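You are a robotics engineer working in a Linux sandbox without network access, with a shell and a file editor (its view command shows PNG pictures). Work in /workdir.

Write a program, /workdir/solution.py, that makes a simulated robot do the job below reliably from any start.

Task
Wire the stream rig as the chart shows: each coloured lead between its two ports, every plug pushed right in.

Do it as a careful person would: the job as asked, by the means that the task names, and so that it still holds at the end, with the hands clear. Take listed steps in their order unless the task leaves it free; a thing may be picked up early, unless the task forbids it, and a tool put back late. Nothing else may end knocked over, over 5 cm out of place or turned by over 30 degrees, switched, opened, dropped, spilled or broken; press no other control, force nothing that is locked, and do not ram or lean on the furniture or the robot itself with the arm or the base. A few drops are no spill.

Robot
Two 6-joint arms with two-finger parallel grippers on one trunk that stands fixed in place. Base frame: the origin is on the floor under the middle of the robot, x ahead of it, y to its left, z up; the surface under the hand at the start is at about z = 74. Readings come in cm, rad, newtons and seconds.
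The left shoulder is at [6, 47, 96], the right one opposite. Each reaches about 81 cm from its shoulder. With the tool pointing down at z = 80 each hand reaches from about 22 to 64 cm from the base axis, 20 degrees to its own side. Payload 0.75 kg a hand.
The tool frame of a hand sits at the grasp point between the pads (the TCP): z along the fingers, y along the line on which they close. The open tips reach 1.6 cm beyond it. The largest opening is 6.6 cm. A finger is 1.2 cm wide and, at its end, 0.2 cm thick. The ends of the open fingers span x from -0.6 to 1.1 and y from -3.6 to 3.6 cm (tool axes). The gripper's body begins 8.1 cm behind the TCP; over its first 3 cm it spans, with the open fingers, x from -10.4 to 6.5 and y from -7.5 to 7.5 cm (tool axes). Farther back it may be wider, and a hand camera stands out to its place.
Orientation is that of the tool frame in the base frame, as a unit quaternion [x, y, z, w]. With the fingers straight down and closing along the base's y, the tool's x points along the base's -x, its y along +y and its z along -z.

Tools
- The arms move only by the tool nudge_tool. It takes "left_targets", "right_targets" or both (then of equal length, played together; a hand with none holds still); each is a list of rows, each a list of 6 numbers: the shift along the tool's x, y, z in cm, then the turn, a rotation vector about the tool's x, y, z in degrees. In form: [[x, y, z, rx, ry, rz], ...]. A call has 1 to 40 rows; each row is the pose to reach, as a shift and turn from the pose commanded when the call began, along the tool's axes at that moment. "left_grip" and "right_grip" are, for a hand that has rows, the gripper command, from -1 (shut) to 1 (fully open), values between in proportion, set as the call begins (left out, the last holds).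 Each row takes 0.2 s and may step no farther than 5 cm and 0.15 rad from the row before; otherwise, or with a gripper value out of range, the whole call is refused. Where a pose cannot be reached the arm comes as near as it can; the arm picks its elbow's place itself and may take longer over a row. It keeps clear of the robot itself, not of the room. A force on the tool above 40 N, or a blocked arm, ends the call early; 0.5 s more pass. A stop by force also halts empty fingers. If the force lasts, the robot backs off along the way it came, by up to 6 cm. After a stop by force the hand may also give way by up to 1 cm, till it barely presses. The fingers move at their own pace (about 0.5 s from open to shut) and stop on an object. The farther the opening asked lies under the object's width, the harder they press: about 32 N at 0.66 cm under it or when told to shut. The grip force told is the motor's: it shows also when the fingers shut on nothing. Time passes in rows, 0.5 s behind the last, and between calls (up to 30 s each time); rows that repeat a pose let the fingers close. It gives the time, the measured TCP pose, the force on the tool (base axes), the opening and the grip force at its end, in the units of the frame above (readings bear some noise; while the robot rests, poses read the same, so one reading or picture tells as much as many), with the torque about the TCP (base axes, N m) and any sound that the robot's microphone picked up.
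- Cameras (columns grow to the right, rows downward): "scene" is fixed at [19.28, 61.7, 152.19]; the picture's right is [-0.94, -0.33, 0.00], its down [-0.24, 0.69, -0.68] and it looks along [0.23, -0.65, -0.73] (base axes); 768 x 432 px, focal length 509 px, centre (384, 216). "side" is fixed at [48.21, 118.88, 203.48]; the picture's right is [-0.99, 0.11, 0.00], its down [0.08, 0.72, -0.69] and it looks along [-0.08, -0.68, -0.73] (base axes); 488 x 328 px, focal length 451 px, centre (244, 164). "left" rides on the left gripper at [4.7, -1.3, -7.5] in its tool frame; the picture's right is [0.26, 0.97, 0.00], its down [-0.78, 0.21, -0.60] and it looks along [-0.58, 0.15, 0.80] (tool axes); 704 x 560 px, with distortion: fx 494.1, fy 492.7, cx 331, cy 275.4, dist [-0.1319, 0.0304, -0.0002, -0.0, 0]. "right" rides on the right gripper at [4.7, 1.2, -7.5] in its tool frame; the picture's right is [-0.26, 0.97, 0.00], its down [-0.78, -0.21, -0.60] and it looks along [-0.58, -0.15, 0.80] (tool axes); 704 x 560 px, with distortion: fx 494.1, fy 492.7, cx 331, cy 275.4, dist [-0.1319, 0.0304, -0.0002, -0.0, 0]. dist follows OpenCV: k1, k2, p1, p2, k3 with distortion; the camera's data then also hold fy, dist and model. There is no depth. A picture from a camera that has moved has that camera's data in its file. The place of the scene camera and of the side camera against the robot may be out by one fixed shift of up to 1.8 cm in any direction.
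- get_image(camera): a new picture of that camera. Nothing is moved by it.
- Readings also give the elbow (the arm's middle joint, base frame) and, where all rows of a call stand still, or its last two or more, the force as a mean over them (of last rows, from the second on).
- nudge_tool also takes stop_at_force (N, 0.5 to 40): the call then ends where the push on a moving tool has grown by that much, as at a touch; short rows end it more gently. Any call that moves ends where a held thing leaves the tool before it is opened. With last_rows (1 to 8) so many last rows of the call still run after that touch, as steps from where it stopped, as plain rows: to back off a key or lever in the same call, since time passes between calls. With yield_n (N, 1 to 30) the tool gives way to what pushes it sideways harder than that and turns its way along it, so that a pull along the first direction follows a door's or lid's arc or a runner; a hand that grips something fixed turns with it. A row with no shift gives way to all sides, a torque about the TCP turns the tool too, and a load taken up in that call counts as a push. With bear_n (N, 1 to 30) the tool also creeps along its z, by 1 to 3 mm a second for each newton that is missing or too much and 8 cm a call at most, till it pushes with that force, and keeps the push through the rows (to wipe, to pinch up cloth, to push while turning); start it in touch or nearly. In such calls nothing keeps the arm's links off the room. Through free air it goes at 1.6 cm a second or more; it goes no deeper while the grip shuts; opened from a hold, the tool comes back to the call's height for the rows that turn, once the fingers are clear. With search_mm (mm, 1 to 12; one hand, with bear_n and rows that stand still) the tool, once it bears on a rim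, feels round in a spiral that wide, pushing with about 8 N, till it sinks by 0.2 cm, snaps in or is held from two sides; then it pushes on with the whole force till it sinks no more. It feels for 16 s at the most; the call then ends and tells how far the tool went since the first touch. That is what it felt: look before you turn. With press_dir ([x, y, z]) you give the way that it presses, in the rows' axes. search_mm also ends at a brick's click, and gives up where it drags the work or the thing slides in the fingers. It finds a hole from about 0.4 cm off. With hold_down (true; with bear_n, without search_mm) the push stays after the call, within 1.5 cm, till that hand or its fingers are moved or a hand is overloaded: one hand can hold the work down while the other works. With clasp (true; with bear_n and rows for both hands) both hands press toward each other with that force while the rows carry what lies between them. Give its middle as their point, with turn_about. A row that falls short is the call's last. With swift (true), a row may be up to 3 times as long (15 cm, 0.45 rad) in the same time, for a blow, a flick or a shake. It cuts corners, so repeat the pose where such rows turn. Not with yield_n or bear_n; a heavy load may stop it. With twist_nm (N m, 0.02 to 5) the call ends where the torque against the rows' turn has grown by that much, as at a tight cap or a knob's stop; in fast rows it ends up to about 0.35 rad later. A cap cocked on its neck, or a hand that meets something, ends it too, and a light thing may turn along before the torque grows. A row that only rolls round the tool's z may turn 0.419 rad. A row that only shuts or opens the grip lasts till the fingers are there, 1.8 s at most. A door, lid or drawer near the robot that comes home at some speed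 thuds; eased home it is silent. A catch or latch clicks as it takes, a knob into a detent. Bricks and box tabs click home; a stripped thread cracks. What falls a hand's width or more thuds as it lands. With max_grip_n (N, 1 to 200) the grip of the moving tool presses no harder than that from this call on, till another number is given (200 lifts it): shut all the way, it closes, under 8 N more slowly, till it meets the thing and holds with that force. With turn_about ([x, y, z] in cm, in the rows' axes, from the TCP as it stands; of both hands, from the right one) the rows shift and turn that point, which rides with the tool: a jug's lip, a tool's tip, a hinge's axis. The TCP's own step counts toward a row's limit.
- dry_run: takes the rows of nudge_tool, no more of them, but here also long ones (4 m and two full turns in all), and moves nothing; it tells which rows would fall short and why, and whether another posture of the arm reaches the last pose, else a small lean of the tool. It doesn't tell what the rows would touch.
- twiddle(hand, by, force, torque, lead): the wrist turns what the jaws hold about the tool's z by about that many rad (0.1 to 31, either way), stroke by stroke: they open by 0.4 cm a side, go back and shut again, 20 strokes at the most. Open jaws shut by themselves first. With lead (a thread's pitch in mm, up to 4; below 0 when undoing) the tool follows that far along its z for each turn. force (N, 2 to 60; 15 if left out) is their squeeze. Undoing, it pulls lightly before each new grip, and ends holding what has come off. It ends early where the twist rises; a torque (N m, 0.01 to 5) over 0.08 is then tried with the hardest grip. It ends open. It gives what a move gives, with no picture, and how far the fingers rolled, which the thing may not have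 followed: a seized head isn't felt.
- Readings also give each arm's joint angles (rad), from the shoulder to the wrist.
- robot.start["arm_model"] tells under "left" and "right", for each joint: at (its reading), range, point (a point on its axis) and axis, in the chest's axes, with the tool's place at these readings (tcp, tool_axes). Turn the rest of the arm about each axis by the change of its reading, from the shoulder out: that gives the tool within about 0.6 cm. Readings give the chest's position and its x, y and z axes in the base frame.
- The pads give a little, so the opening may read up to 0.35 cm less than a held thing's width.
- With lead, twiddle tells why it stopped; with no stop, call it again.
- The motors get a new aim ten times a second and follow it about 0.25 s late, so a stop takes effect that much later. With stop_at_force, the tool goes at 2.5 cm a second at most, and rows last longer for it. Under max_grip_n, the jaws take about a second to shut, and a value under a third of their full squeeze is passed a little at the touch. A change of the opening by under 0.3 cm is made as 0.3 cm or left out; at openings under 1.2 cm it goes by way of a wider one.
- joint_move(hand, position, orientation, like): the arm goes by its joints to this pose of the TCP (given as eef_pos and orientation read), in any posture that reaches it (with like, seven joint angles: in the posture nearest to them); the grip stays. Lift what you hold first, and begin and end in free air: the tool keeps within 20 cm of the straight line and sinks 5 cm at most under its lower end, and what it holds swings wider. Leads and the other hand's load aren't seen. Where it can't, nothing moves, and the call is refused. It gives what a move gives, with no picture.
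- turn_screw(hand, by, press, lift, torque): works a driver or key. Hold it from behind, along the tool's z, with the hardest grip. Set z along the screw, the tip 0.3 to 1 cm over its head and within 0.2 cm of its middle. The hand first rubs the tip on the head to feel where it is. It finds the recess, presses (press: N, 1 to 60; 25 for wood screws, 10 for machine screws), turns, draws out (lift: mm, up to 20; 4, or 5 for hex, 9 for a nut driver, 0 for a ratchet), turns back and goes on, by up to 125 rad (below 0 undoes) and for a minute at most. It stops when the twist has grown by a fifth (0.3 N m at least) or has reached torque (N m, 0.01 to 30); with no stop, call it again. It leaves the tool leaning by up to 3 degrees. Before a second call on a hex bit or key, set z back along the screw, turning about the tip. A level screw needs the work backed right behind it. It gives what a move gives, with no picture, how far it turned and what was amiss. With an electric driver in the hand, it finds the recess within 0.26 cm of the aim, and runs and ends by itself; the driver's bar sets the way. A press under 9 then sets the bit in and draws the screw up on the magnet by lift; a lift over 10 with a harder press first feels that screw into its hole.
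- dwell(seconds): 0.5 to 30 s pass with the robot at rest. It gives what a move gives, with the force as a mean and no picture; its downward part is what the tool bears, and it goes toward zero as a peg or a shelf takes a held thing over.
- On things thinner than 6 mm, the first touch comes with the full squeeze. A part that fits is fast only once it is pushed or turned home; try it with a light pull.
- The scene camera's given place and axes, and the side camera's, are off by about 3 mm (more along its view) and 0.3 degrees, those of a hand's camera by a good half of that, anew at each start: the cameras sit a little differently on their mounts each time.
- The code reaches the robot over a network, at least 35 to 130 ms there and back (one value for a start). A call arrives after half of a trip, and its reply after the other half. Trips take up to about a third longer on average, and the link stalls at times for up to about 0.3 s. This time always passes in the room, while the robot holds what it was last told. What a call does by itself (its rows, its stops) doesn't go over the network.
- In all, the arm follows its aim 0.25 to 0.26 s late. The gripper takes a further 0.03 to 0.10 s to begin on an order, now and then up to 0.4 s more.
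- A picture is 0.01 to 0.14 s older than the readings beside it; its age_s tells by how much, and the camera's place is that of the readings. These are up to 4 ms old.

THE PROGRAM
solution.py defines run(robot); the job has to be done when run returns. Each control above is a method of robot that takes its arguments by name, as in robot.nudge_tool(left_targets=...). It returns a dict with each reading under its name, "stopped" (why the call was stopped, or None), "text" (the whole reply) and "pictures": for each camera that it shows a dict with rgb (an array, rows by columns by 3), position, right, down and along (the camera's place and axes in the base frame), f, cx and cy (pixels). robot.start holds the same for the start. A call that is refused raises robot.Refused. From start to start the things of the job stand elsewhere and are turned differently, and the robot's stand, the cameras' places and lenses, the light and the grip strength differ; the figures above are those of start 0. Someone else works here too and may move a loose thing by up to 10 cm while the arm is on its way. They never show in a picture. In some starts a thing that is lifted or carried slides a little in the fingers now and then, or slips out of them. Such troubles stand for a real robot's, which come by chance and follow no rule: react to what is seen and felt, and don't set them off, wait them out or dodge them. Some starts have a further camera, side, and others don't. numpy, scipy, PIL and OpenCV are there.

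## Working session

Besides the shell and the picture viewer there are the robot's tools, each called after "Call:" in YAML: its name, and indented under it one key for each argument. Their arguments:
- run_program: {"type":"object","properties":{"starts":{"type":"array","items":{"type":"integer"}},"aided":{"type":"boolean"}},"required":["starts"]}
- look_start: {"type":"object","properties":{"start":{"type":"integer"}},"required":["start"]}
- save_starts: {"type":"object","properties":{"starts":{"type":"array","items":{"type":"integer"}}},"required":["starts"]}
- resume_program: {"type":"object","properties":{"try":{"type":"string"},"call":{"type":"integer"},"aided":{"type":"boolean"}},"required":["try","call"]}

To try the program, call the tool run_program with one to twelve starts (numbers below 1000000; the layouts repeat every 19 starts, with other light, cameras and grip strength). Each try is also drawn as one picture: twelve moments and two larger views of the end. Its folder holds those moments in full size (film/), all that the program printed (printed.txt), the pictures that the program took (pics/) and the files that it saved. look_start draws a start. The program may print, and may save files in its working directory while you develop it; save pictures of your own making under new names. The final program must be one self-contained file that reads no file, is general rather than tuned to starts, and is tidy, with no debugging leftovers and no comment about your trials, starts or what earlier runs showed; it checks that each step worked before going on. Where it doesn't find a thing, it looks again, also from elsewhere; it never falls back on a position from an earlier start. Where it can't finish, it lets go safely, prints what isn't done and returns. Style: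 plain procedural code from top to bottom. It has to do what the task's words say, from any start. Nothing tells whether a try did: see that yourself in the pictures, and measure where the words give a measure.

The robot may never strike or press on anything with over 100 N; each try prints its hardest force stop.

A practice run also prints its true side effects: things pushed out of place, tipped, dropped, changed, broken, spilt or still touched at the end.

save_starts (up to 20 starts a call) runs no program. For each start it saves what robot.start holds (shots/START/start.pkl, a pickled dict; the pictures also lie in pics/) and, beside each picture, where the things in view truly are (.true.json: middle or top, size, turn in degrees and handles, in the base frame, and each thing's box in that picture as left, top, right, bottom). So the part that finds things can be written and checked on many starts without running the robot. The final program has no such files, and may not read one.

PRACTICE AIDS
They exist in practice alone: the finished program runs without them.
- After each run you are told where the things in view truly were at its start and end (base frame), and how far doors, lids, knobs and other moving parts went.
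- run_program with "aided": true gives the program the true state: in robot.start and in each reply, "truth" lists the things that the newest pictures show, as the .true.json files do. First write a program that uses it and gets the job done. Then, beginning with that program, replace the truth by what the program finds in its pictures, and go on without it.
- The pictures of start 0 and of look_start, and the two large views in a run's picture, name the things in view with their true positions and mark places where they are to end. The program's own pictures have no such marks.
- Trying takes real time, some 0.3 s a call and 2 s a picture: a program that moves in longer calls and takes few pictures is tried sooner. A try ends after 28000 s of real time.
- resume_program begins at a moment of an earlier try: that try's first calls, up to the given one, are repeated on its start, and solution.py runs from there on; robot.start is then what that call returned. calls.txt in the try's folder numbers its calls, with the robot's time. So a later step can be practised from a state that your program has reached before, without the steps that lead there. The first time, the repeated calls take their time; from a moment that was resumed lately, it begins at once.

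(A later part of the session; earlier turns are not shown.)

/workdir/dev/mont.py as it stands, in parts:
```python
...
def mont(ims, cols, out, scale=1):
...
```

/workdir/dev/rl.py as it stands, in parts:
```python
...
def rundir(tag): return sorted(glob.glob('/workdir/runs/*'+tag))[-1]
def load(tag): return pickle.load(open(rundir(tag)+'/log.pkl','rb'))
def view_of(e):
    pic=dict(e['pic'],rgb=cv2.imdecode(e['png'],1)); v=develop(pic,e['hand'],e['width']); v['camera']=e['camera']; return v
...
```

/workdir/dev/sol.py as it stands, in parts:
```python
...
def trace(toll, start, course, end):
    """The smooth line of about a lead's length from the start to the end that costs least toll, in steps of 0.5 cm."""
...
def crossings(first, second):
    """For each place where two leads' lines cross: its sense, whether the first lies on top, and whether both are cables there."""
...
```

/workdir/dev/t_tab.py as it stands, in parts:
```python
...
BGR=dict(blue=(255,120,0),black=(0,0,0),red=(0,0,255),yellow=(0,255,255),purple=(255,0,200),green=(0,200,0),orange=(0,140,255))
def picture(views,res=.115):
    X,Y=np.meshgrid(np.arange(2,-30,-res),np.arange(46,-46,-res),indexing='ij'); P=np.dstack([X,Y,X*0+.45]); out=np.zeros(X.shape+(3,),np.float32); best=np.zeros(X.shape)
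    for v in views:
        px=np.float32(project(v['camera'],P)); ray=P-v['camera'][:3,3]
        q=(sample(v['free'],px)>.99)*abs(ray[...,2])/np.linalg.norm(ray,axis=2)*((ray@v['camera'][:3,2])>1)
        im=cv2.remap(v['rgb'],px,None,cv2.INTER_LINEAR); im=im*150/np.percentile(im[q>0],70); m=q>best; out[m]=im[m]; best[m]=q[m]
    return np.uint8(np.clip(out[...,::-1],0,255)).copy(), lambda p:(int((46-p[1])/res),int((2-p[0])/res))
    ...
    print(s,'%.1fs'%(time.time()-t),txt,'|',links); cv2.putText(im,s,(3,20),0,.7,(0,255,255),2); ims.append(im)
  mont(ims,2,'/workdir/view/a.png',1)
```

Call:
run_program:
  starts: [1,7,13,15]

```text
start 1: the program ran to its end; ended at 1285 s after 946 calls; force stops 0; side effects: none; picture: runs/019_start1/film.png
truly, at the start (base frame, cm): blue lead middle [33.4, 28.0, 74.3]; blue plug middle [44.0, 26.2, 74.7], turned -114.0 degrees; blue plug middle [41.9, 21.4, 74.7], turned -114.0 degrees; red lead middle [34.5, 16.2, 74.3]; red plug middle [44.5, 13.5, 74.5], turned -120.0 degrees; red plug middle [41.9, 9.0, 74.5], turned -120.0 degrees; black lead middle [30.7, 0.1, 74.3]; black plug middle [40.4, 3.3, 74.6], turned -86.0 degrees; black plug middle [40.8, -1.9, 74.6], turned -86.0 degrees; purple lead middle [29.0, -11.3, 74.3]; purple plug middle [38.5, -7.1, 74.5], turned -81.0 degrees; purple plug middle [39.4, -12.3, 74.5], turned -81.0 degrees; yellow lead middle [30.2, -23.5, 74.3]; yellow plug middle [38.7, -17.5, 74.7], turned -67.0 degrees; yellow plug middle [40.1, -21.1, 74.7], turned -63.0 degrees; orange lead middle [28.7, -33.0, 74.7]
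truly, at the end (base frame, cm): blue lead middle [36.2, 27.3, 75.3]; blue plug middle [47.6, 27.2, 78.0], turned -90.0 degrees; blue plug middle [44.0, 20.6, 74.7], turned -113.0 degrees; red lead middle [35.4, 13.9, 75.0]; red plug middle [47.2, 12.4, 77.9], turned -90.0 degrees; red plug middle [38.4, 4.6, 74.6], turned -124.0 degrees; black lead middle [37.3, 17.3, 76.2]; black plug middle [40.5, 8.3, 75.0], turned -165.0 degrees; black plug middle [47.1, 16.8, 77.8], turned -89.0 degrees; purple lead middle [37.3, -15.8, 76.1]; purple plug middle [47.2, -12.8, 77.9], turned -90.0 degrees; purple plug middle [47.2, -18.8, 77.9], turned -90.0 degrees; yellow lead middle [37.7, -1.0, 76.1]; yellow plug middle [47.6, 2.0, 78.0], turned -90.0 degrees; yellow plug middle [47.6, -4.0, 78.0], turned -90.0 degrees; orange lead middle [39.5, -34.8, 76.5]
not done: ['CONSOLE VIDEO', 'ROUTER LAN 1', 'MINI PC USB 1']
real 1228s cpu 135s pics 177 rss 298

start 7: the program ran to its end; ended at 1473 s after 1046 calls; force stops 2, the hardest at 46 N; side effects: none; picture: runs/019_start7/film.png
truly, at the start (base frame, cm): blue lead middle [29.9, 28.9, 74.3]; blue plug middle [40.5, 30.0, 74.7], turned -98.0 degrees; blue plug middle [39.8, 24.8, 74.7], turned -98.0 degrees; red lead middle [36.7, 16.8, 74.3]; red plug middle [46.9, 18.9, 74.5], turned -93.0 degrees; red plug middle [46.6, 13.7, 74.5], turned -93.0 degrees; black lead middle [33.7, 8.2, 74.3]; black plug middle [43.9, 9.5, 74.6], turned -98.0 degrees; black plug middle [43.2, 4.3, 74.6], turned -98.0 degrees; purple lead middle [34.0, 0.0, 74.4]; purple plug middle [44.2, -2.4, 74.5], turned -118.0 degrees; purple plug middle [41.3, -7.6, 74.6], turned -122.0 degrees; yellow lead middle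 [40.0, -8.3, 74.3]; yellow plug middle [50.4, -9.3, 74.7], turned -111.0 degrees; yellow plug middle [48.7, -14.2, 74.7], turned -110.0 degrees; orange lead middle [32.4, -23.7, 74.3]
truly, at the end (base frame, cm): blue lead middle [43.8, 21.7, 76.1]; blue plug middle [52.5, 32.2, 77.9], turned -89.0 degrees; blue plug middle [52.6, 11.4, 78.0], turned -90.0 degrees; red lead middle [43.7, 7.0, 76.8]; red plug middle [52.2, 17.4, 77.9], turned -89.0 degrees; red plug middle [52.1, -3.3, 78.0], turned -94.0 degrees; black lead middle [43.6, 12.0, 76.8]; black plug middle [46.6, 3.2, 75.0], turned 62.0 degrees; black plug middle [52.1, 15.3, 75.2], turned 148.0 degrees; purple lead middle [42.3, -10.9, 76.1]; purple plug middle [52.2, -7.8, 78.0], turned -90.0 degrees; purple plug middle [52.2, -13.8, 78.0], turned -90.0 degrees; yellow lead middle [42.9, 5.0, 76.7]; yellow plug middle [52.6, 7.0, 78.0], turned -90.0 degrees; yellow plug middle [52.4, 1.1, 78.1], turned -93.0 degrees; orange lead middle [49.8, -29.8, 78.5]
not done: ['CONSOLE VIDEO', 'CAPTURE VIDEO', 'PREAMP OUT']
real 1478s cpu 188s pics 261 rss 337

start 13: the program crashed; ended at 682 s after 505 calls; force stops 4, the hardest at 40 N; side effects: none; picture: runs/019_start13/film.png
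truly, at the start (base frame, cm): blue lead middle [35.2, 26.7, 74.3]; blue plug middle [45.0, 31.0, 74.7], turned -80.0 degrees; blue plug middle [45.9, 25.9, 74.7], turned -80.0 degrees; red lead middle [28.5, 12.1, 74.3]; red plug middle [38.9, 12.5, 74.5], turned -103.0 degrees; red plug middle [37.7, 7.4, 74.5], turned -103.0 degrees; black lead middle [35.2, 0.5, 74.3]; black plug middle [44.4, 5.0, 74.6], turned -79.0 degrees; black plug middle [45.4, -0.1, 74.6], turned -79.0 degrees; purple lead middle [31.2, -14.6, 74.5]; purple plug middle [38.8, -7.4, 74.5], turned -59.0 degrees; purple plug middle [40.9, -11.6, 74.6], turned -57.0 degrees; yellow lead middle [31.9, -18.8, 74.3]; yellow plug middle [42.6, -17.7, 74.7], turned -96.0 degrees; yellow plug middle [41.0, -24.0, 74.7], turned -104.0 degrees; orange lead middle [25.5, -32.7, 74.3]
truly, at the end (base frame, cm): blue lead middle [35.2, 26.7, 74.3]; blue plug middle [45.0, 31.0, 74.7], turned -80.0 degrees; blue plug middle [45.9, 25.9, 74.7], turned -80.0 degrees; red lead middle [35.4, 14.1, 75.3]; red plug middle [47.2, 12.4, 78.0], turned -90.0 degrees; red plug middle [38.2, 4.7, 74.6], turned -130.0 degrees; black lead middle [35.5, 15.0, 76.0]; black plug middle [30.2, 4.1, 74.9], turned 156.0 degrees; black plug middle [47.2, 16.8, 78.0], turned -89.0 degrees; purple lead middle [37.1, -14.6, 75.2]; purple plug middle [46.5, -8.0, 74.5], turned -73.0 degrees; purple plug middle [47.2, -18.8, 78.0], turned -90.0 degrees; yellow lead middle [36.0, -4.0, 75.3]; yellow plug middle [28.2, -12.7, 74.7], turned 135.0 degrees; yellow plug middle [47.6, -4.0, 78.0], turned -90.0 degrees; orange lead middle [43.2, -30.4, 78.4]
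real 739s cpu 115s pics 127 rss 320
Traceback (most recent call last):
  File "solution.py", line 1438, in _run
    try: _main(robot)
         ~~~~~^^^^^^^
  File "solution.py", line 1372, in run
    park(job, hand)
    ~~~~^^^^^^^^^^^
  File "solution.py", line 528, in park
    travel(job, hand, goal, 6.6)
    ~~~~~~^^^^^^^^^^^^^^^^^^^^^^
  File "solution.py", line 520, in travel
    go(job, hand, goal, 4.0, opening)
    ~~^^^^^^^^^^^^^^^^^^^^^^^^^^^^^^^
  File "solution.py", line 473, in go
    angles = angles_for(job, hand, goal)
  File "solution.py", line 467, in angles_for
    raise Amiss(f"the {hand} hand can't reach {goal[:3, 3].round(1)}")
<run_path>.Amiss: the left hand can't reach [-11.3  18.9  37. ]

start 15: the program ran to its end; ended at 1274 s after 919 calls; force stops 1, the hardest at 44 N; side effects: none; picture: runs/019_start15/film.png
truly, at the start (base frame, cm): blue lead middle [36.3, 17.8, 74.3]; blue plug middle [46.6, 16.0, 74.7], turned -109.0 degrees; blue plug middle [44.9, 11.1, 74.7], turned -109.0 degrees; red lead middle [25.1, 7.6, 74.3]; red plug middle [33.1, 14.3, 74.5], turned -65.0 degrees; red plug middle [35.3, 9.6, 74.5], turned -65.0 degrees; black lead middle [35.3, 5.3, 74.3]; black plug middle [45.9, 5.0, 74.6], turned -126.0 degrees; black plug middle [42.8, 0.8, 74.6], turned -126.0 degrees; purple lead middle [28.4, -9.6, 74.3]; purple plug middle [38.6, -7.4, 74.5], turned -92.0 degrees; purple plug middle [38.4, -12.6, 74.5], turned -92.0 degrees; yellow lead middle [26.8, -17.8, 74.3]; yellow plug middle [37.2, -17.0, 74.7], turned -100.0 degrees; yellow plug middle [36.3, -22.1, 74.7], turned -100.0 degrees; orange lead middle [25.3, -36.1, 74.3]
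truly, at the end (base frame, cm): blue lead middle [36.3, 24.7, 75.2]; blue plug middle [47.6, 27.2, 78.0], turned -89.0 degrees; blue plug middle [42.9, 14.2, 74.7], turned -129.0 degrees; red lead middle [35.3, 13.4, 75.4]; red plug middle [47.2, 12.4, 77.9], turned -91.0 degrees; red plug middle [38.7, 3.7, 74.5], turned -131.0 degrees; black lead middle [36.7, 19.2, 75.4]; black plug middle [47.2, 22.9, 78.0], turned -91.0 degrees; black plug middle [44.9, 17.3, 74.7], turned -110.0 degrees; purple lead middle [36.9, -17.3, 75.2]; purple plug middle [46.5, -14.1, 74.5], turned -87.0 degrees; purple plug middle [47.2, -18.8, 78.0], turned -90.0 degrees; yellow lead middle [37.7, -1.0, 76.1]; yellow plug middle [47.6, 2.0, 78.0], turned -90.0 degrees; yellow plug middle [47.6, -4.0, 78.0], turned -90.0 degrees; orange lead middle [38.2, -34.8, 77.2]
not done: ['CAPTURE VIDEO', 'ROUTER LAN 1', 'MINI PC USB 1', 'MINI PC USB 2']
real 1183s cpu 141s pics 170 rss 297
```

```bash
cd /workdir/dev; cat > sm.py <<'EOF'
import sys,re,glob
for tag in sys.argv[1:]:
    f=sorted(glob.glob('/workdir/runs/*'+tag))[-1]+'/trace.txt'; print('####',tag); out=[]; pic=''; tw=''
    for l in open(f):
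        l=l.strip()
        if l.startswith('plan'): tw='#'+l.split('#')[1].split()[0]+' '+l.split('| tw')[1].split('|')[0].strip()
        elif l.startswith('=='): out.append(re.sub(r' port \d+| move| to None','',l[3:]).replace(' to ','>')+' '+tw)
        elif not out: continue
        elif l.startswith('take'): out[-1]+=' '+l.split()[1][0]+l.split()[2]
        elif l.startswith('pic'): pic=l.split()[1]
        elif l.startswith('shove'): out[-1]+=' +' if l.endswith('True') else ' -'
        elif l.startswith('!!'): out[-1]+=f' [{pic}:'+re.sub(r'^the \w+ (plug|hand) ','',l[9:])[:34]+']'
        elif l.startswith('gap near') and (l.split()[4]=='None' or float(l.split()[4])>.15): out[-1]+=f' gap{l.split()[3]}={l.split()[4]}'
        elif l.startswith('gap far'): out[-1]+=f' far{l.split()[3]}'
        elif 'lacking' in l and not l.endswith('[]'): out[-1]+=' lack'+l.split('lacking')[1].replace("'",'').strip()
    for o in out: print(o[:230])
EOF
python3 sm.py 019_start1 019_start15
```

```text
#### 019_start1
35s Rl(-4.2,21.5,-30;0.98) #0  l15 - +
86s Bl(-4.9,34.3,-24;0.98) #1  l10 +
121s Kl(-8.3,11.3,3;0.91)>18.0 #2  l15
144s Kr(-8.0,7.2,-20;0.92) #3 KR-1 l15 - +
197s Yl(-10.2,-9.5,24;0.99)>5.0 #4 KR-1 r10
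223s Yl(-11.1,5.1,21;0.98)>8.0 #5 KR-1 r15
248s Yr(-12.4,-6.3,-33;0.97) #6 KR1 r15 +
285s Ol(-11.0,-22.5,24;0.98) #7 KR1 r0 +
327s Yl(-5.5,12.1,28;0.98) #8 KR-1 l20 - +
383s Gl(-5.0,-32.8,-8;0.99)>-22.0 #9 KR1 r0
405s Gr(-8.5,-33.9,-33;0.97)>-38.0 #10 KR1 GO-1 r0
426s Pr(-9.4,-4.1,11;0.99) #11 KR1 GO-1 r15 +
463s Or(-7.1,-26.6,-66;0.96) #12 KR-1 GO-1 r10 +
500s Pl(-8.8,1.0,47;0.98) #13 KR-1 GO-1 r15 +
539s Gl(-3.7,-32.3,-21;0.97)>-24.0 #14 KR-1 GO-1 r45
564s Rr(-2.9,14.9,-14;0.99)>14.0 #15 KR-1 l25
591s Gl(-7.0,-24.8,-16;0.97) #16 KR1 r10 - - gap10=0.23
640s push_again 10 0.22585248483720763 #16 KR1 gap10=0.23 r15 +
657s Rr(-11.1,12.6,-46;0.98)>14.0 #17 KR-1 GO1 l15
680s Rr(-11.2,13.1,-43;0.98)>14.0 #18 KR1 GO1 l15
703s Rr(-11.2,13.4,-40;0.98)>14.0 #19 KR1 GO1 l15
726s Rr(-10.6,12.3,-37;0.98)>14.0 #20 KR-3 GO1 l15
752s Rr(-10.5,12.3,-38;0.99)>14.0 #21 KR1 GO1 l15
773s Rr(-10.4,12.7,-36;0.99)>14.0 #22 KR-1 GO1 l15
796s Rr(-10.1,12.5,-36;0.98)>14.0 #23 KR1 GO1 l15
819s Br(-4.5,27.9,-19;0.99)>31.0 #24 KR-1 GO1 l10
841s Rr(-10.2,12.2,-34;0.99)>14.0 #25 KR-3 GO1 l15 [119:stopped in row 6 (left hand): the ]
860s Rr(-9.1,11.4,-34;0.98)>14.0 #26 KR1 GO1 l15
882s Gr(-13.0,-28.9,-49;0.65) #27 KR-1 GO1 r0 [126:sits badly in the fingers]
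907s Gr(-8.8,-27.9,-47;0.97)>-23.0 #28 KR-1 GO1 r0
929s Rr(-9.6,12.7,-34;0.99)>14.0 #29 KR1 GO1 l15
953s Rr(-10.5,12.2,-36;0.99)>14.0 #30 KR-3 GO1 l15
976s Gr(-6.8,-24.7,-33;0.97) #31 KR-1 GO1 r10 +
1016s Rr(-10.4,12.6,-36;0.98)>14.0 #32 KR1 GO1 l15
1039s Rr(-10.1,12.3,-37;0.98)>14.0 #33 KR1 GO1 l15
1062s Br(-4.0,28.1,-19;0.98)>31.0 #34 KR-1 GO1 l10
1084s Br(-4.5,28.9,-20;0.99)>31.0 #35 KR-1 GO1 l10
1105s Br(-4.2,27.9,-20;0.98)>31.0 #36 KR-1 GO1 l10
1126s Rr(-10.8,12.7,-37;0.99)>14.0 #37 KR-1 GO1 l15
1149s Rr(-10.6,12.5,-36;0.99)>14.0 #38 KR-1 GO1 l15
1171s Rr(-10.5,12.7,-35;0.98)>14.0 #39 KR-1 GO1 l15
1196s Rr(-10.2,12.8,-36;0.99)>14.0 #40 KR1 GO1 l15 [167:stopped in row 6 (left hand): the ]
1217s Rr(-9.1,11.7,-32;0.99)>14.0 #41 KR-1 GO1 l15
1241s Rr(-10.7,12.4,-37;0.99)>14.0 #42 KR-1 GO1 l15
1263s Rr(-10.7,12.6,-36;0.99)>14.0 #43 KR-1 GO1 l15
#### 019_start15
34s Bl(-2.3,24.1,-18;0.99) #0 BR-1 l25 [12:stopped in row 6 (left hand): the ]
56s Bl(-2.5,23.5,-23;0.99)>27.0 #1 BR-1 l25
80s Ol(-17.5,-20.3,37;0.99) #2  r0 +
119s Gl(-6.8,-32.2,3;0.99)>-23.0 #3  r0
140s Yl(-11.7,-8.9,-9;0.99)>4.0 #4 GO-1 r15
163s Gl(-8.5,-23.2,-0;0.99) #5 GO-1 r0 +
201s Or(-4.3,-27.1,-17;0.99) #6  r10 +
236s Bl(-7.6,26.7,-5;0.99) #7 GO-1 l10 +
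275s Rl(-15.6,22.3,25;0.99) #8 GO-1 l15 - +
324s Yr(-13.5,-11.0,-36;0.99)>-8.0 #9 GO-1 r15
346s Kl(-2.8,13.0,-36;0.62) #10 GO-1 l30 +
383s Yl(-11.3,3.6,34;0.99)>8.0 #11 KB-1 GO-1 r15
405s Yr(-9.9,-6.5,-25;0.99) #12 KB-1 GO-1 r15 [62:was not gripped properly]
422s Yr(-10.1,-6.7,-22;0.99)>-6.0 #13 KB-1 KR-2 GO-1 r15
443s Kr(-7.7,14.5,-64;0.89)>26.0 #14 KB-1 GO-1 l15
468s Yr(-6.5,-5.8,-0;0.99) #15 GO-1 r15 [71:stopped in row 6 (right hand): the]
488s Gr(-12.6,-30.3,-69;0.81) #16 GO-1 PY-1 r10 [74:was not gripped properly]
505s Rr(-2.5,16.4,-3;0.99)>14.0 #17 GO-1 PY-1 l15
532s Pr(-10.1,-2.4,12;0.98) #18 GO-1 PY-1 r15 +
569s Pl(-7.1,1.3,38;0.98)>-6.0 #19 GO-1 PY-1 r15
591s Yr(-6.2,-2.9,32;0.99)>-1.0 #20 GO-1 r15
615s Rr(-11.0,11.8,-52;0.98)>14.0 #21 GO-1 l15
643s Rr(-10.2,11.7,-48;0.99)>14.0 #22 GO-1 l15
668s Rr(-10.3,12.1,-45;0.99)>14.0 #23 GO-1 l15
694s Rr(-10.2,11.9,-46;0.99)>14.0 #24 GO-1 l15
720s Rr(-10.6,12.5,-45;0.99)>14.0 #25 GO-1 l15 [103:stopped in row 6 (left hand): the ]
744s Rr(-10.0,11.1,-46;0.99)>14.0 #26 GO-1 l15
771s Rr(-10.0,11.9,-42;0.99)>14.0 #27 KB2 GO-1 l15
797s Rr(-10.1,11.6,-44;0.98)>14.0 #28 KB2 GO-1 l15
824s Rr(-10.9,12.4,-45;0.99)>14.0 #29 GO-1 l15
850s Rr(-10.1,12.1,-44;0.99)>14.0 #30 GO-1 l15
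876s Rr(-11.1,12.4,-45;0.99)>14.0 #31 GO-1 l15
902s Pl(-4.0,-4.8,16;0.98) #32 GO-1 r15 [124:stopped in row 6 (right hand): the]
921s Yl(-11.1,7.1,26;0.99) #33 GO-1 l20 +
962s Yr(-7.3,-0.5,-40;0.98) #34 GO-1 r15 - +
1014s Rr(-10.2,11.9,-44;0.99)>14.0 #35 GO-1 l15
1040s Rr(-9.5,12.5,-40;0.99)>14.0 #36 GO-1 l15
1066s Rr(-9.5,12.0,-42;0.99)>14.0 #37 GO-1 l15
1092s Rr(-10.2,12.0,-41;0.98)>14.0 #38 GO-1 l15
1114s Rr(-10.8,12.5,-44;0.99)>14.0 #39 GO-1 l15
1137s Gr(-12.1,-30.1,-68;0.83) #40 GO-1 r10 [155:can't be made out in the fingers]
1167s Gr(-9.1,-26.7,-2;0.97)>-25.0 #41 GO-1 r0
1186s Rr(-10.6,12.3,-44;0.99)>14.0 #42 KB-2 GO-1 l15
1212s Gr(-8.7,-25.0,1;0.98) #43 GO-1 r0 +
1248s Rr(-10.8,12.6,-42;0.99)>14.0 #44 GO-1 l15
```

```bash
cd /workdir/dev; cat > tb.py <<'EOF'
from t_tab import *
# usage: tb.py TAG:k ...   top-down mosaics of survey k
ims=[]; cache={}
for a in sys.argv[1:]:
    tag,ks=a.split(':')
    L=load(tag); T=pickle.load(open(rundir(tag)+'/tables.pkl','rb'))
    for k in ks.split(','):
        t=T[int(k)]; views=[view_of(L[i]) for i in t['pics']]; im,px=picture(views,float(os.environ.get('RES',.115)))
        if os.environ.get('LINES'):
            for c,(line,_) in t['lines'].items(): cv2.polylines(im,[np.int32([px(p) for p in line[1:-1]])],False,(255,255,255),1)
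            for a,b in itertools.combinations(t['lines'],2):
                for sg,top,real,at in crossings(t['lines'][a],t['lines'][b]):
                    if real: cv2.circle(im,px(at),8,BGR[a if top else b],2)
        cv2.putText(im,tag[4:]+' #'+k,(3,im.shape[0]-6),0,.6,(0,255,255),2); ims.append(im)
mont(ims,2 if len(ims)>1 else 1,'/workdir/view/a.png',1)
EOF
python3 tb.py 019_start1:0,2,3,4,8,12,16,43; python3 sm.py 019_start7 019_start13
```

```text
#### 019_start7
34s Ol(-11.6,-19.1,-6;0.98) #0  r10 +
73s Bl(-13.5,33.1,-6;0.99) #1  l10 +
109s Gl(-6.8,-32.8,-19;0.98)>-24.0 #2  r10
130s Rl(-6.9,21.9,-2;0.99) #3 GO-1 l15 +
163s Gl(-8.7,-24.2,-1;0.98) #4 GO-1 r10 +
207s Br(-10.5,25.0,-52;0.99)>17.0 #5  l10
230s Kr(-10.6,7.3,-8;0.94) #6 BR1 l15 +
266s Yl(-3.6,-6.1,-21;0.99)>7.0 #7 KB1 KR-2 BR1 r30
292s Pr(-13.3,-4.7,-22;0.97) #8 KB-1 BR1 PY2 r15 +
330s Or(-6.2,-28.3,-30;0.98) #9 KB1 BR1 PY1 r15 +
368s Gr(-12.4,-29.8,-66;0.94) #10 KB1 BR1 GO-1 PY1 r15 - - gap12=0.36
414s push_again 12 0.3554786288760607 #10 KB1 BR1 GO-1 PY1 gap12=0.36 r15 - - - [67:slipped out]
468s Yl(-11.1,3.3,58;0.99)>5.0 #11 KB1 BR1 GO-1 PY1 r20
492s Yl(-11.6,5.0,13;0.99) #12 KB1 BR1 GO-1 PY1 l20 +
530s Br(-8.1,18.2,-44;0.98)>31.0 #13 KB-1 KR2 BR1 GO-1 PY1 l10
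553s Yr(-8.1,-3.9,-39;0.99)>6.0 #14 KB2 KR-1 GO-1 PY1 r25
578s Pl(-8.6,1.6,46;0.98) #15 KB2 KR-1 GO-1 r15 [84:was not gripped properly]
599s Pl(-8.3,1.5,49;0.98)>-3.0 #16 KB2 KR-1 GO-1 r15
622s Yr(-12.0,2.0,-57;0.99) #17 KB2 KR-1 GO-1 l25 +
661s Rr(-3.4,14.5,-19;0.90)>2.0 #18 KB2 KR-1 GO-1 l20
686s Br(-7.7,25.5,-11;0.88)>31.0 #19 KR-1 GO-1 l10 far2 gap2=None gap2=None
710s Gr(-1.3,-27.0,0;0.94) #20 GO-1 [103:is not where it was seen]
722s Gr(-1.3,-27.1,0;0.67)>-25.0 #21 GO-1 [106:is not where it was seen] lack[green] lack[green] lack[green] lack[green] lack[green]
749s Kr(-8.4,16.7,-45;0.71)>14.0 #22 KB-2 KR1 l15 lack[green] lack[green] lack[green] lack[green] lack[green]
787s Kl(-1.9,27.7,12;0.62)>24.0 #23 KB-1 KR1 l15 lack[green] lack[green] lack[green] lack[green] lack[green]
822s Pl(-11.7,-2.7,53;0.62) #24 KB-2 KR-1 r15 - + lack[green] lack[green] lack[green] lack[green] lack[green]
891s Br(-11.2,23.7,-47;0.79)>27.0 #25 KB-2 KR1 l10 lack[green] lack[green] lack[green] lack[green] lack[green]
931s Br(-6.8,26.1,-21;0.90)>31.0 #26 KR-1 l10 lack[green] lack[green] lack[green] lack[green] lack[green]
967s Kl(-1.9,34.5,33;0.62)>25.0 #27 KB-3 KR1 l45 [152:stopped in row 3 (left hand): the ] lack[green] lack[green] lack[green] lack[green] lack[green]
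998s Kl(-1.9,34.7,41;0.76)>26.0 #28 KB-3 KR1 [158:is out of reach] lack[green] lack[green] lack[green] lack[green] lack[green]
1020s Kl(-1.9,34.6,40;0.70)>28.0 #29 KB-1 KR1 [164:is out of reach] lack[green] lack[green] lack[green] lack[green] lack[green]
1042s Kl(-1.7,34.5,32;0.62)>25.0 #30 KB-3 KR1 [171:is out of reach] lack[green] lack[green] lack[green] lack[green] lack[green]
1068s Kl(-1.9,34.6,41;0.78)>24.0 #31 KB-3 KR1 [177:is out of reach] lack[green] lack[green] lack[green] lack[green] lack[green]
1091s Kl(-1.9,34.6,39;0.73)>28.0 #32 KB-3 KR-1 [183:is out of reach] lack[green] lack[green] lack[green] lack[green] lack[green]
1113s Rr(-12.3,1.5,-36;0.62)>16.0 #33 KB-3 KR-1 l15 lack[green] lack[green] lack[green] lack[green] lack[green]
1154s Kl(-1.9,34.6,41;0.76)>27.0 #34 KB-3 [196:is out of reach] lack[green] lack[green] lack[green] lack[green] lack[green]
1178s Rr(-7.2,15.0,-1;0.82)>2.0 #35 KB-1 KR2 l20 lack[green] lack[green] lack[green] lack[green] lack[green]
1217s Br(-4.9,29.8,3;0.75) #36 KB-3 KR1 l15 + lack[green] lack[green] lack[green] lack[green] lack[green]
1266s Kl(-1.3,18.4,61;0.62) #37 KB-3 KY-1 BR1 [218:is out of reach] lack[green] lack[green] lack[green] lack[green] lack[green]
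1288s Rr(-12.4,0.8,-33;0.62) #38 KB-3 KY-1 BR1 r25 - + lack[green] lack[green] lack[green] lack[green] lack[green]
1360s Kr(-6.9,3.4,-49;0.62)>8.0 #39 KB-1 KY-2 BR1 RY2 l20 [236:stopped in row 6 (left hand): the ] lack[green] lack[green] lack[green] lack[green] lack[green]
1402s Kl(-1.0,18.3,82;0.62) #40 KB-3 KY-1 BR1 [242:is out of reach] lack[green] lack[green] lack[green] lack[green] lack[green]
1424s Kl(-1.0,18.3,82;0.62) #41 KB-1 KR2 KY-1 BR1 RY2 [248:is out of reach] lack[green] lack[green] lack[green] lack[green] lack[green]
1446s Kl(-1.0,18.3,85;0.62) #42 KB-3 KR2 KY-1 BR1 [254:is out of reach] lack[green] lack[green] lack[green] lack[green] lack[green]
1468s Kl(-1.0,18.3,85;0.62) #43 KB-1 KY-1 BR1 RY2 [260:is out of reach]
#### 019_start13
33s Rl(-9.9,20.5,-13;0.99) #0  l15 +
72s Ol(-14.8,-19.5,17;0.98) #1  r0 [18:sits badly in the fingers]
96s Ol(-9.7,-19.5,4;0.98)>-21.0 #2  r0
117s Ol(-8.8,-20.9,-1;0.98) #3  r0 +
156s Kr(-3.3,7.9,11;0.85) #4  l30 - - - +
233s Gl(-8.8,-33.1,1;0.98)>-24.0 #5 KR-2 r0
254s Gr(-10.3,-35.0,-32;0.98)>-39.0 #6 KR-2 GO-1 r0
275s Rr(-7.8,14.1,-30;0.86)>6.0 #7 KR-2 GO-1 l15
300s Kl(-5.7,10.4,-63;0.62) #8 KR-1 GO-1 [49:is not where it was seen]
312s Or(-5.0,-27.9,-22;0.98) #9 KR-1 GO-1 r10 +
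350s Gr(-8.2,-38.9,-28;0.99) #10 KR-1 GO-1 r0 +
384s Rr(-10.8,7.3,-52;0.97)>14.0 #11 KR1 l15 [62:was not gripped properly]
405s Kl(-13.2,8.2,-82;0.62)>29.0 #12 KR-1 [65:is not where it was seen] lack[black] lack[black] lack[black] lack[black] lack[black]
436s Rr(-10.5,7.7,-50;0.62)>14.0 #13  l15
461s Kl(-18.5,12.0,-114;0.96)>29.0 #14  [74:can't reach [-17.5  14.2   8.6]]
461s Kl(-18.5,12.0,-114;0.96)>29.0 #15  [76:can't reach [-17.5  14.2   8.6]]
461s Kl(-18.5,12.0,-114;0.97)>29.0 #16  [78:can't reach [-17.5  14.2   8.6]]
461s Yr(-7.9,-16.0,-14;0.99) #17  r15 +
510s Pr(-4.8,-1.6,-27;0.98) #18 PY-2 r15 +
547s Kl(-18.5,12.0,-114;0.96) #19 PY-1 [90:can't reach [-17.2  14.8   8.4]]
547s Kl(-18.5,12.0,-114;0.96)>29.0 #20 PY-1 [92:can't reach [-17.5  14.2   8.6]]
547s Kl(-18.5,12.0,-114;0.97)>29.0 #21 PY-1 [94:can't reach [-17.5  14.2   8.6]]
547s Kl(-18.5,12.0,-114;0.96) #22 PY-1 [96:can't reach [-17.2  14.8   8.4]]
547s Kl(-18.5,12.0,-114;0.96)>29.0 #23 PY-1 [98:can't reach [-17.5  14.2   8.6]]
547s Kl(-18.5,12.0,-114;0.96)>29.0 #24 PY-1 [100:can't reach [-17.5  14.2   8.6]]
547s Kl(-18.5,12.0,-114;0.97)>29.0 #25 PY-1 [102:can't reach [-17.5  14.2   8.6]]
547s Gl(-4.6,-20.7,20;0.94) #26 PY-1 r10 - - [109:stopped in row 4 (right hand): the] [109:stopped in row 3 (right hand): the]
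622s Gl(-1.2,-14.9,2;0.74)>-16.0 #27 GO1 PY-1 [112:is not where it was seen]
633s Kl(-18.5,12.0,-114;0.96) #28 GO-1 PY-1 [114:can't reach [-17.2  14.8   8.4]]
633s Kl(-18.5,12.0,-114;0.97)>29.0 #29 GO1 PY-1 [116:can't reach [-17.5  14.2   8.6]]
633s Gl(-1.2,-14.9,2;0.52)>-16.0 #30 GO1 PY-1 [119:is not where it was seen] lack[green] lack[green] lack[green] lack[green] lack[green]
668s Kl(-18.5,12.0,-114;0.62)>29.0 #31 PY-1 l10 [126:was not gripped properly] [126:can't reach [-11.3  18.9  37. ]] [126:can't reach [-11.3  18.9  37. ]] [126:can't reach [-11.3  18.9  37. ]] [126:can't reach [-11.3  18.9  37. ]]
```

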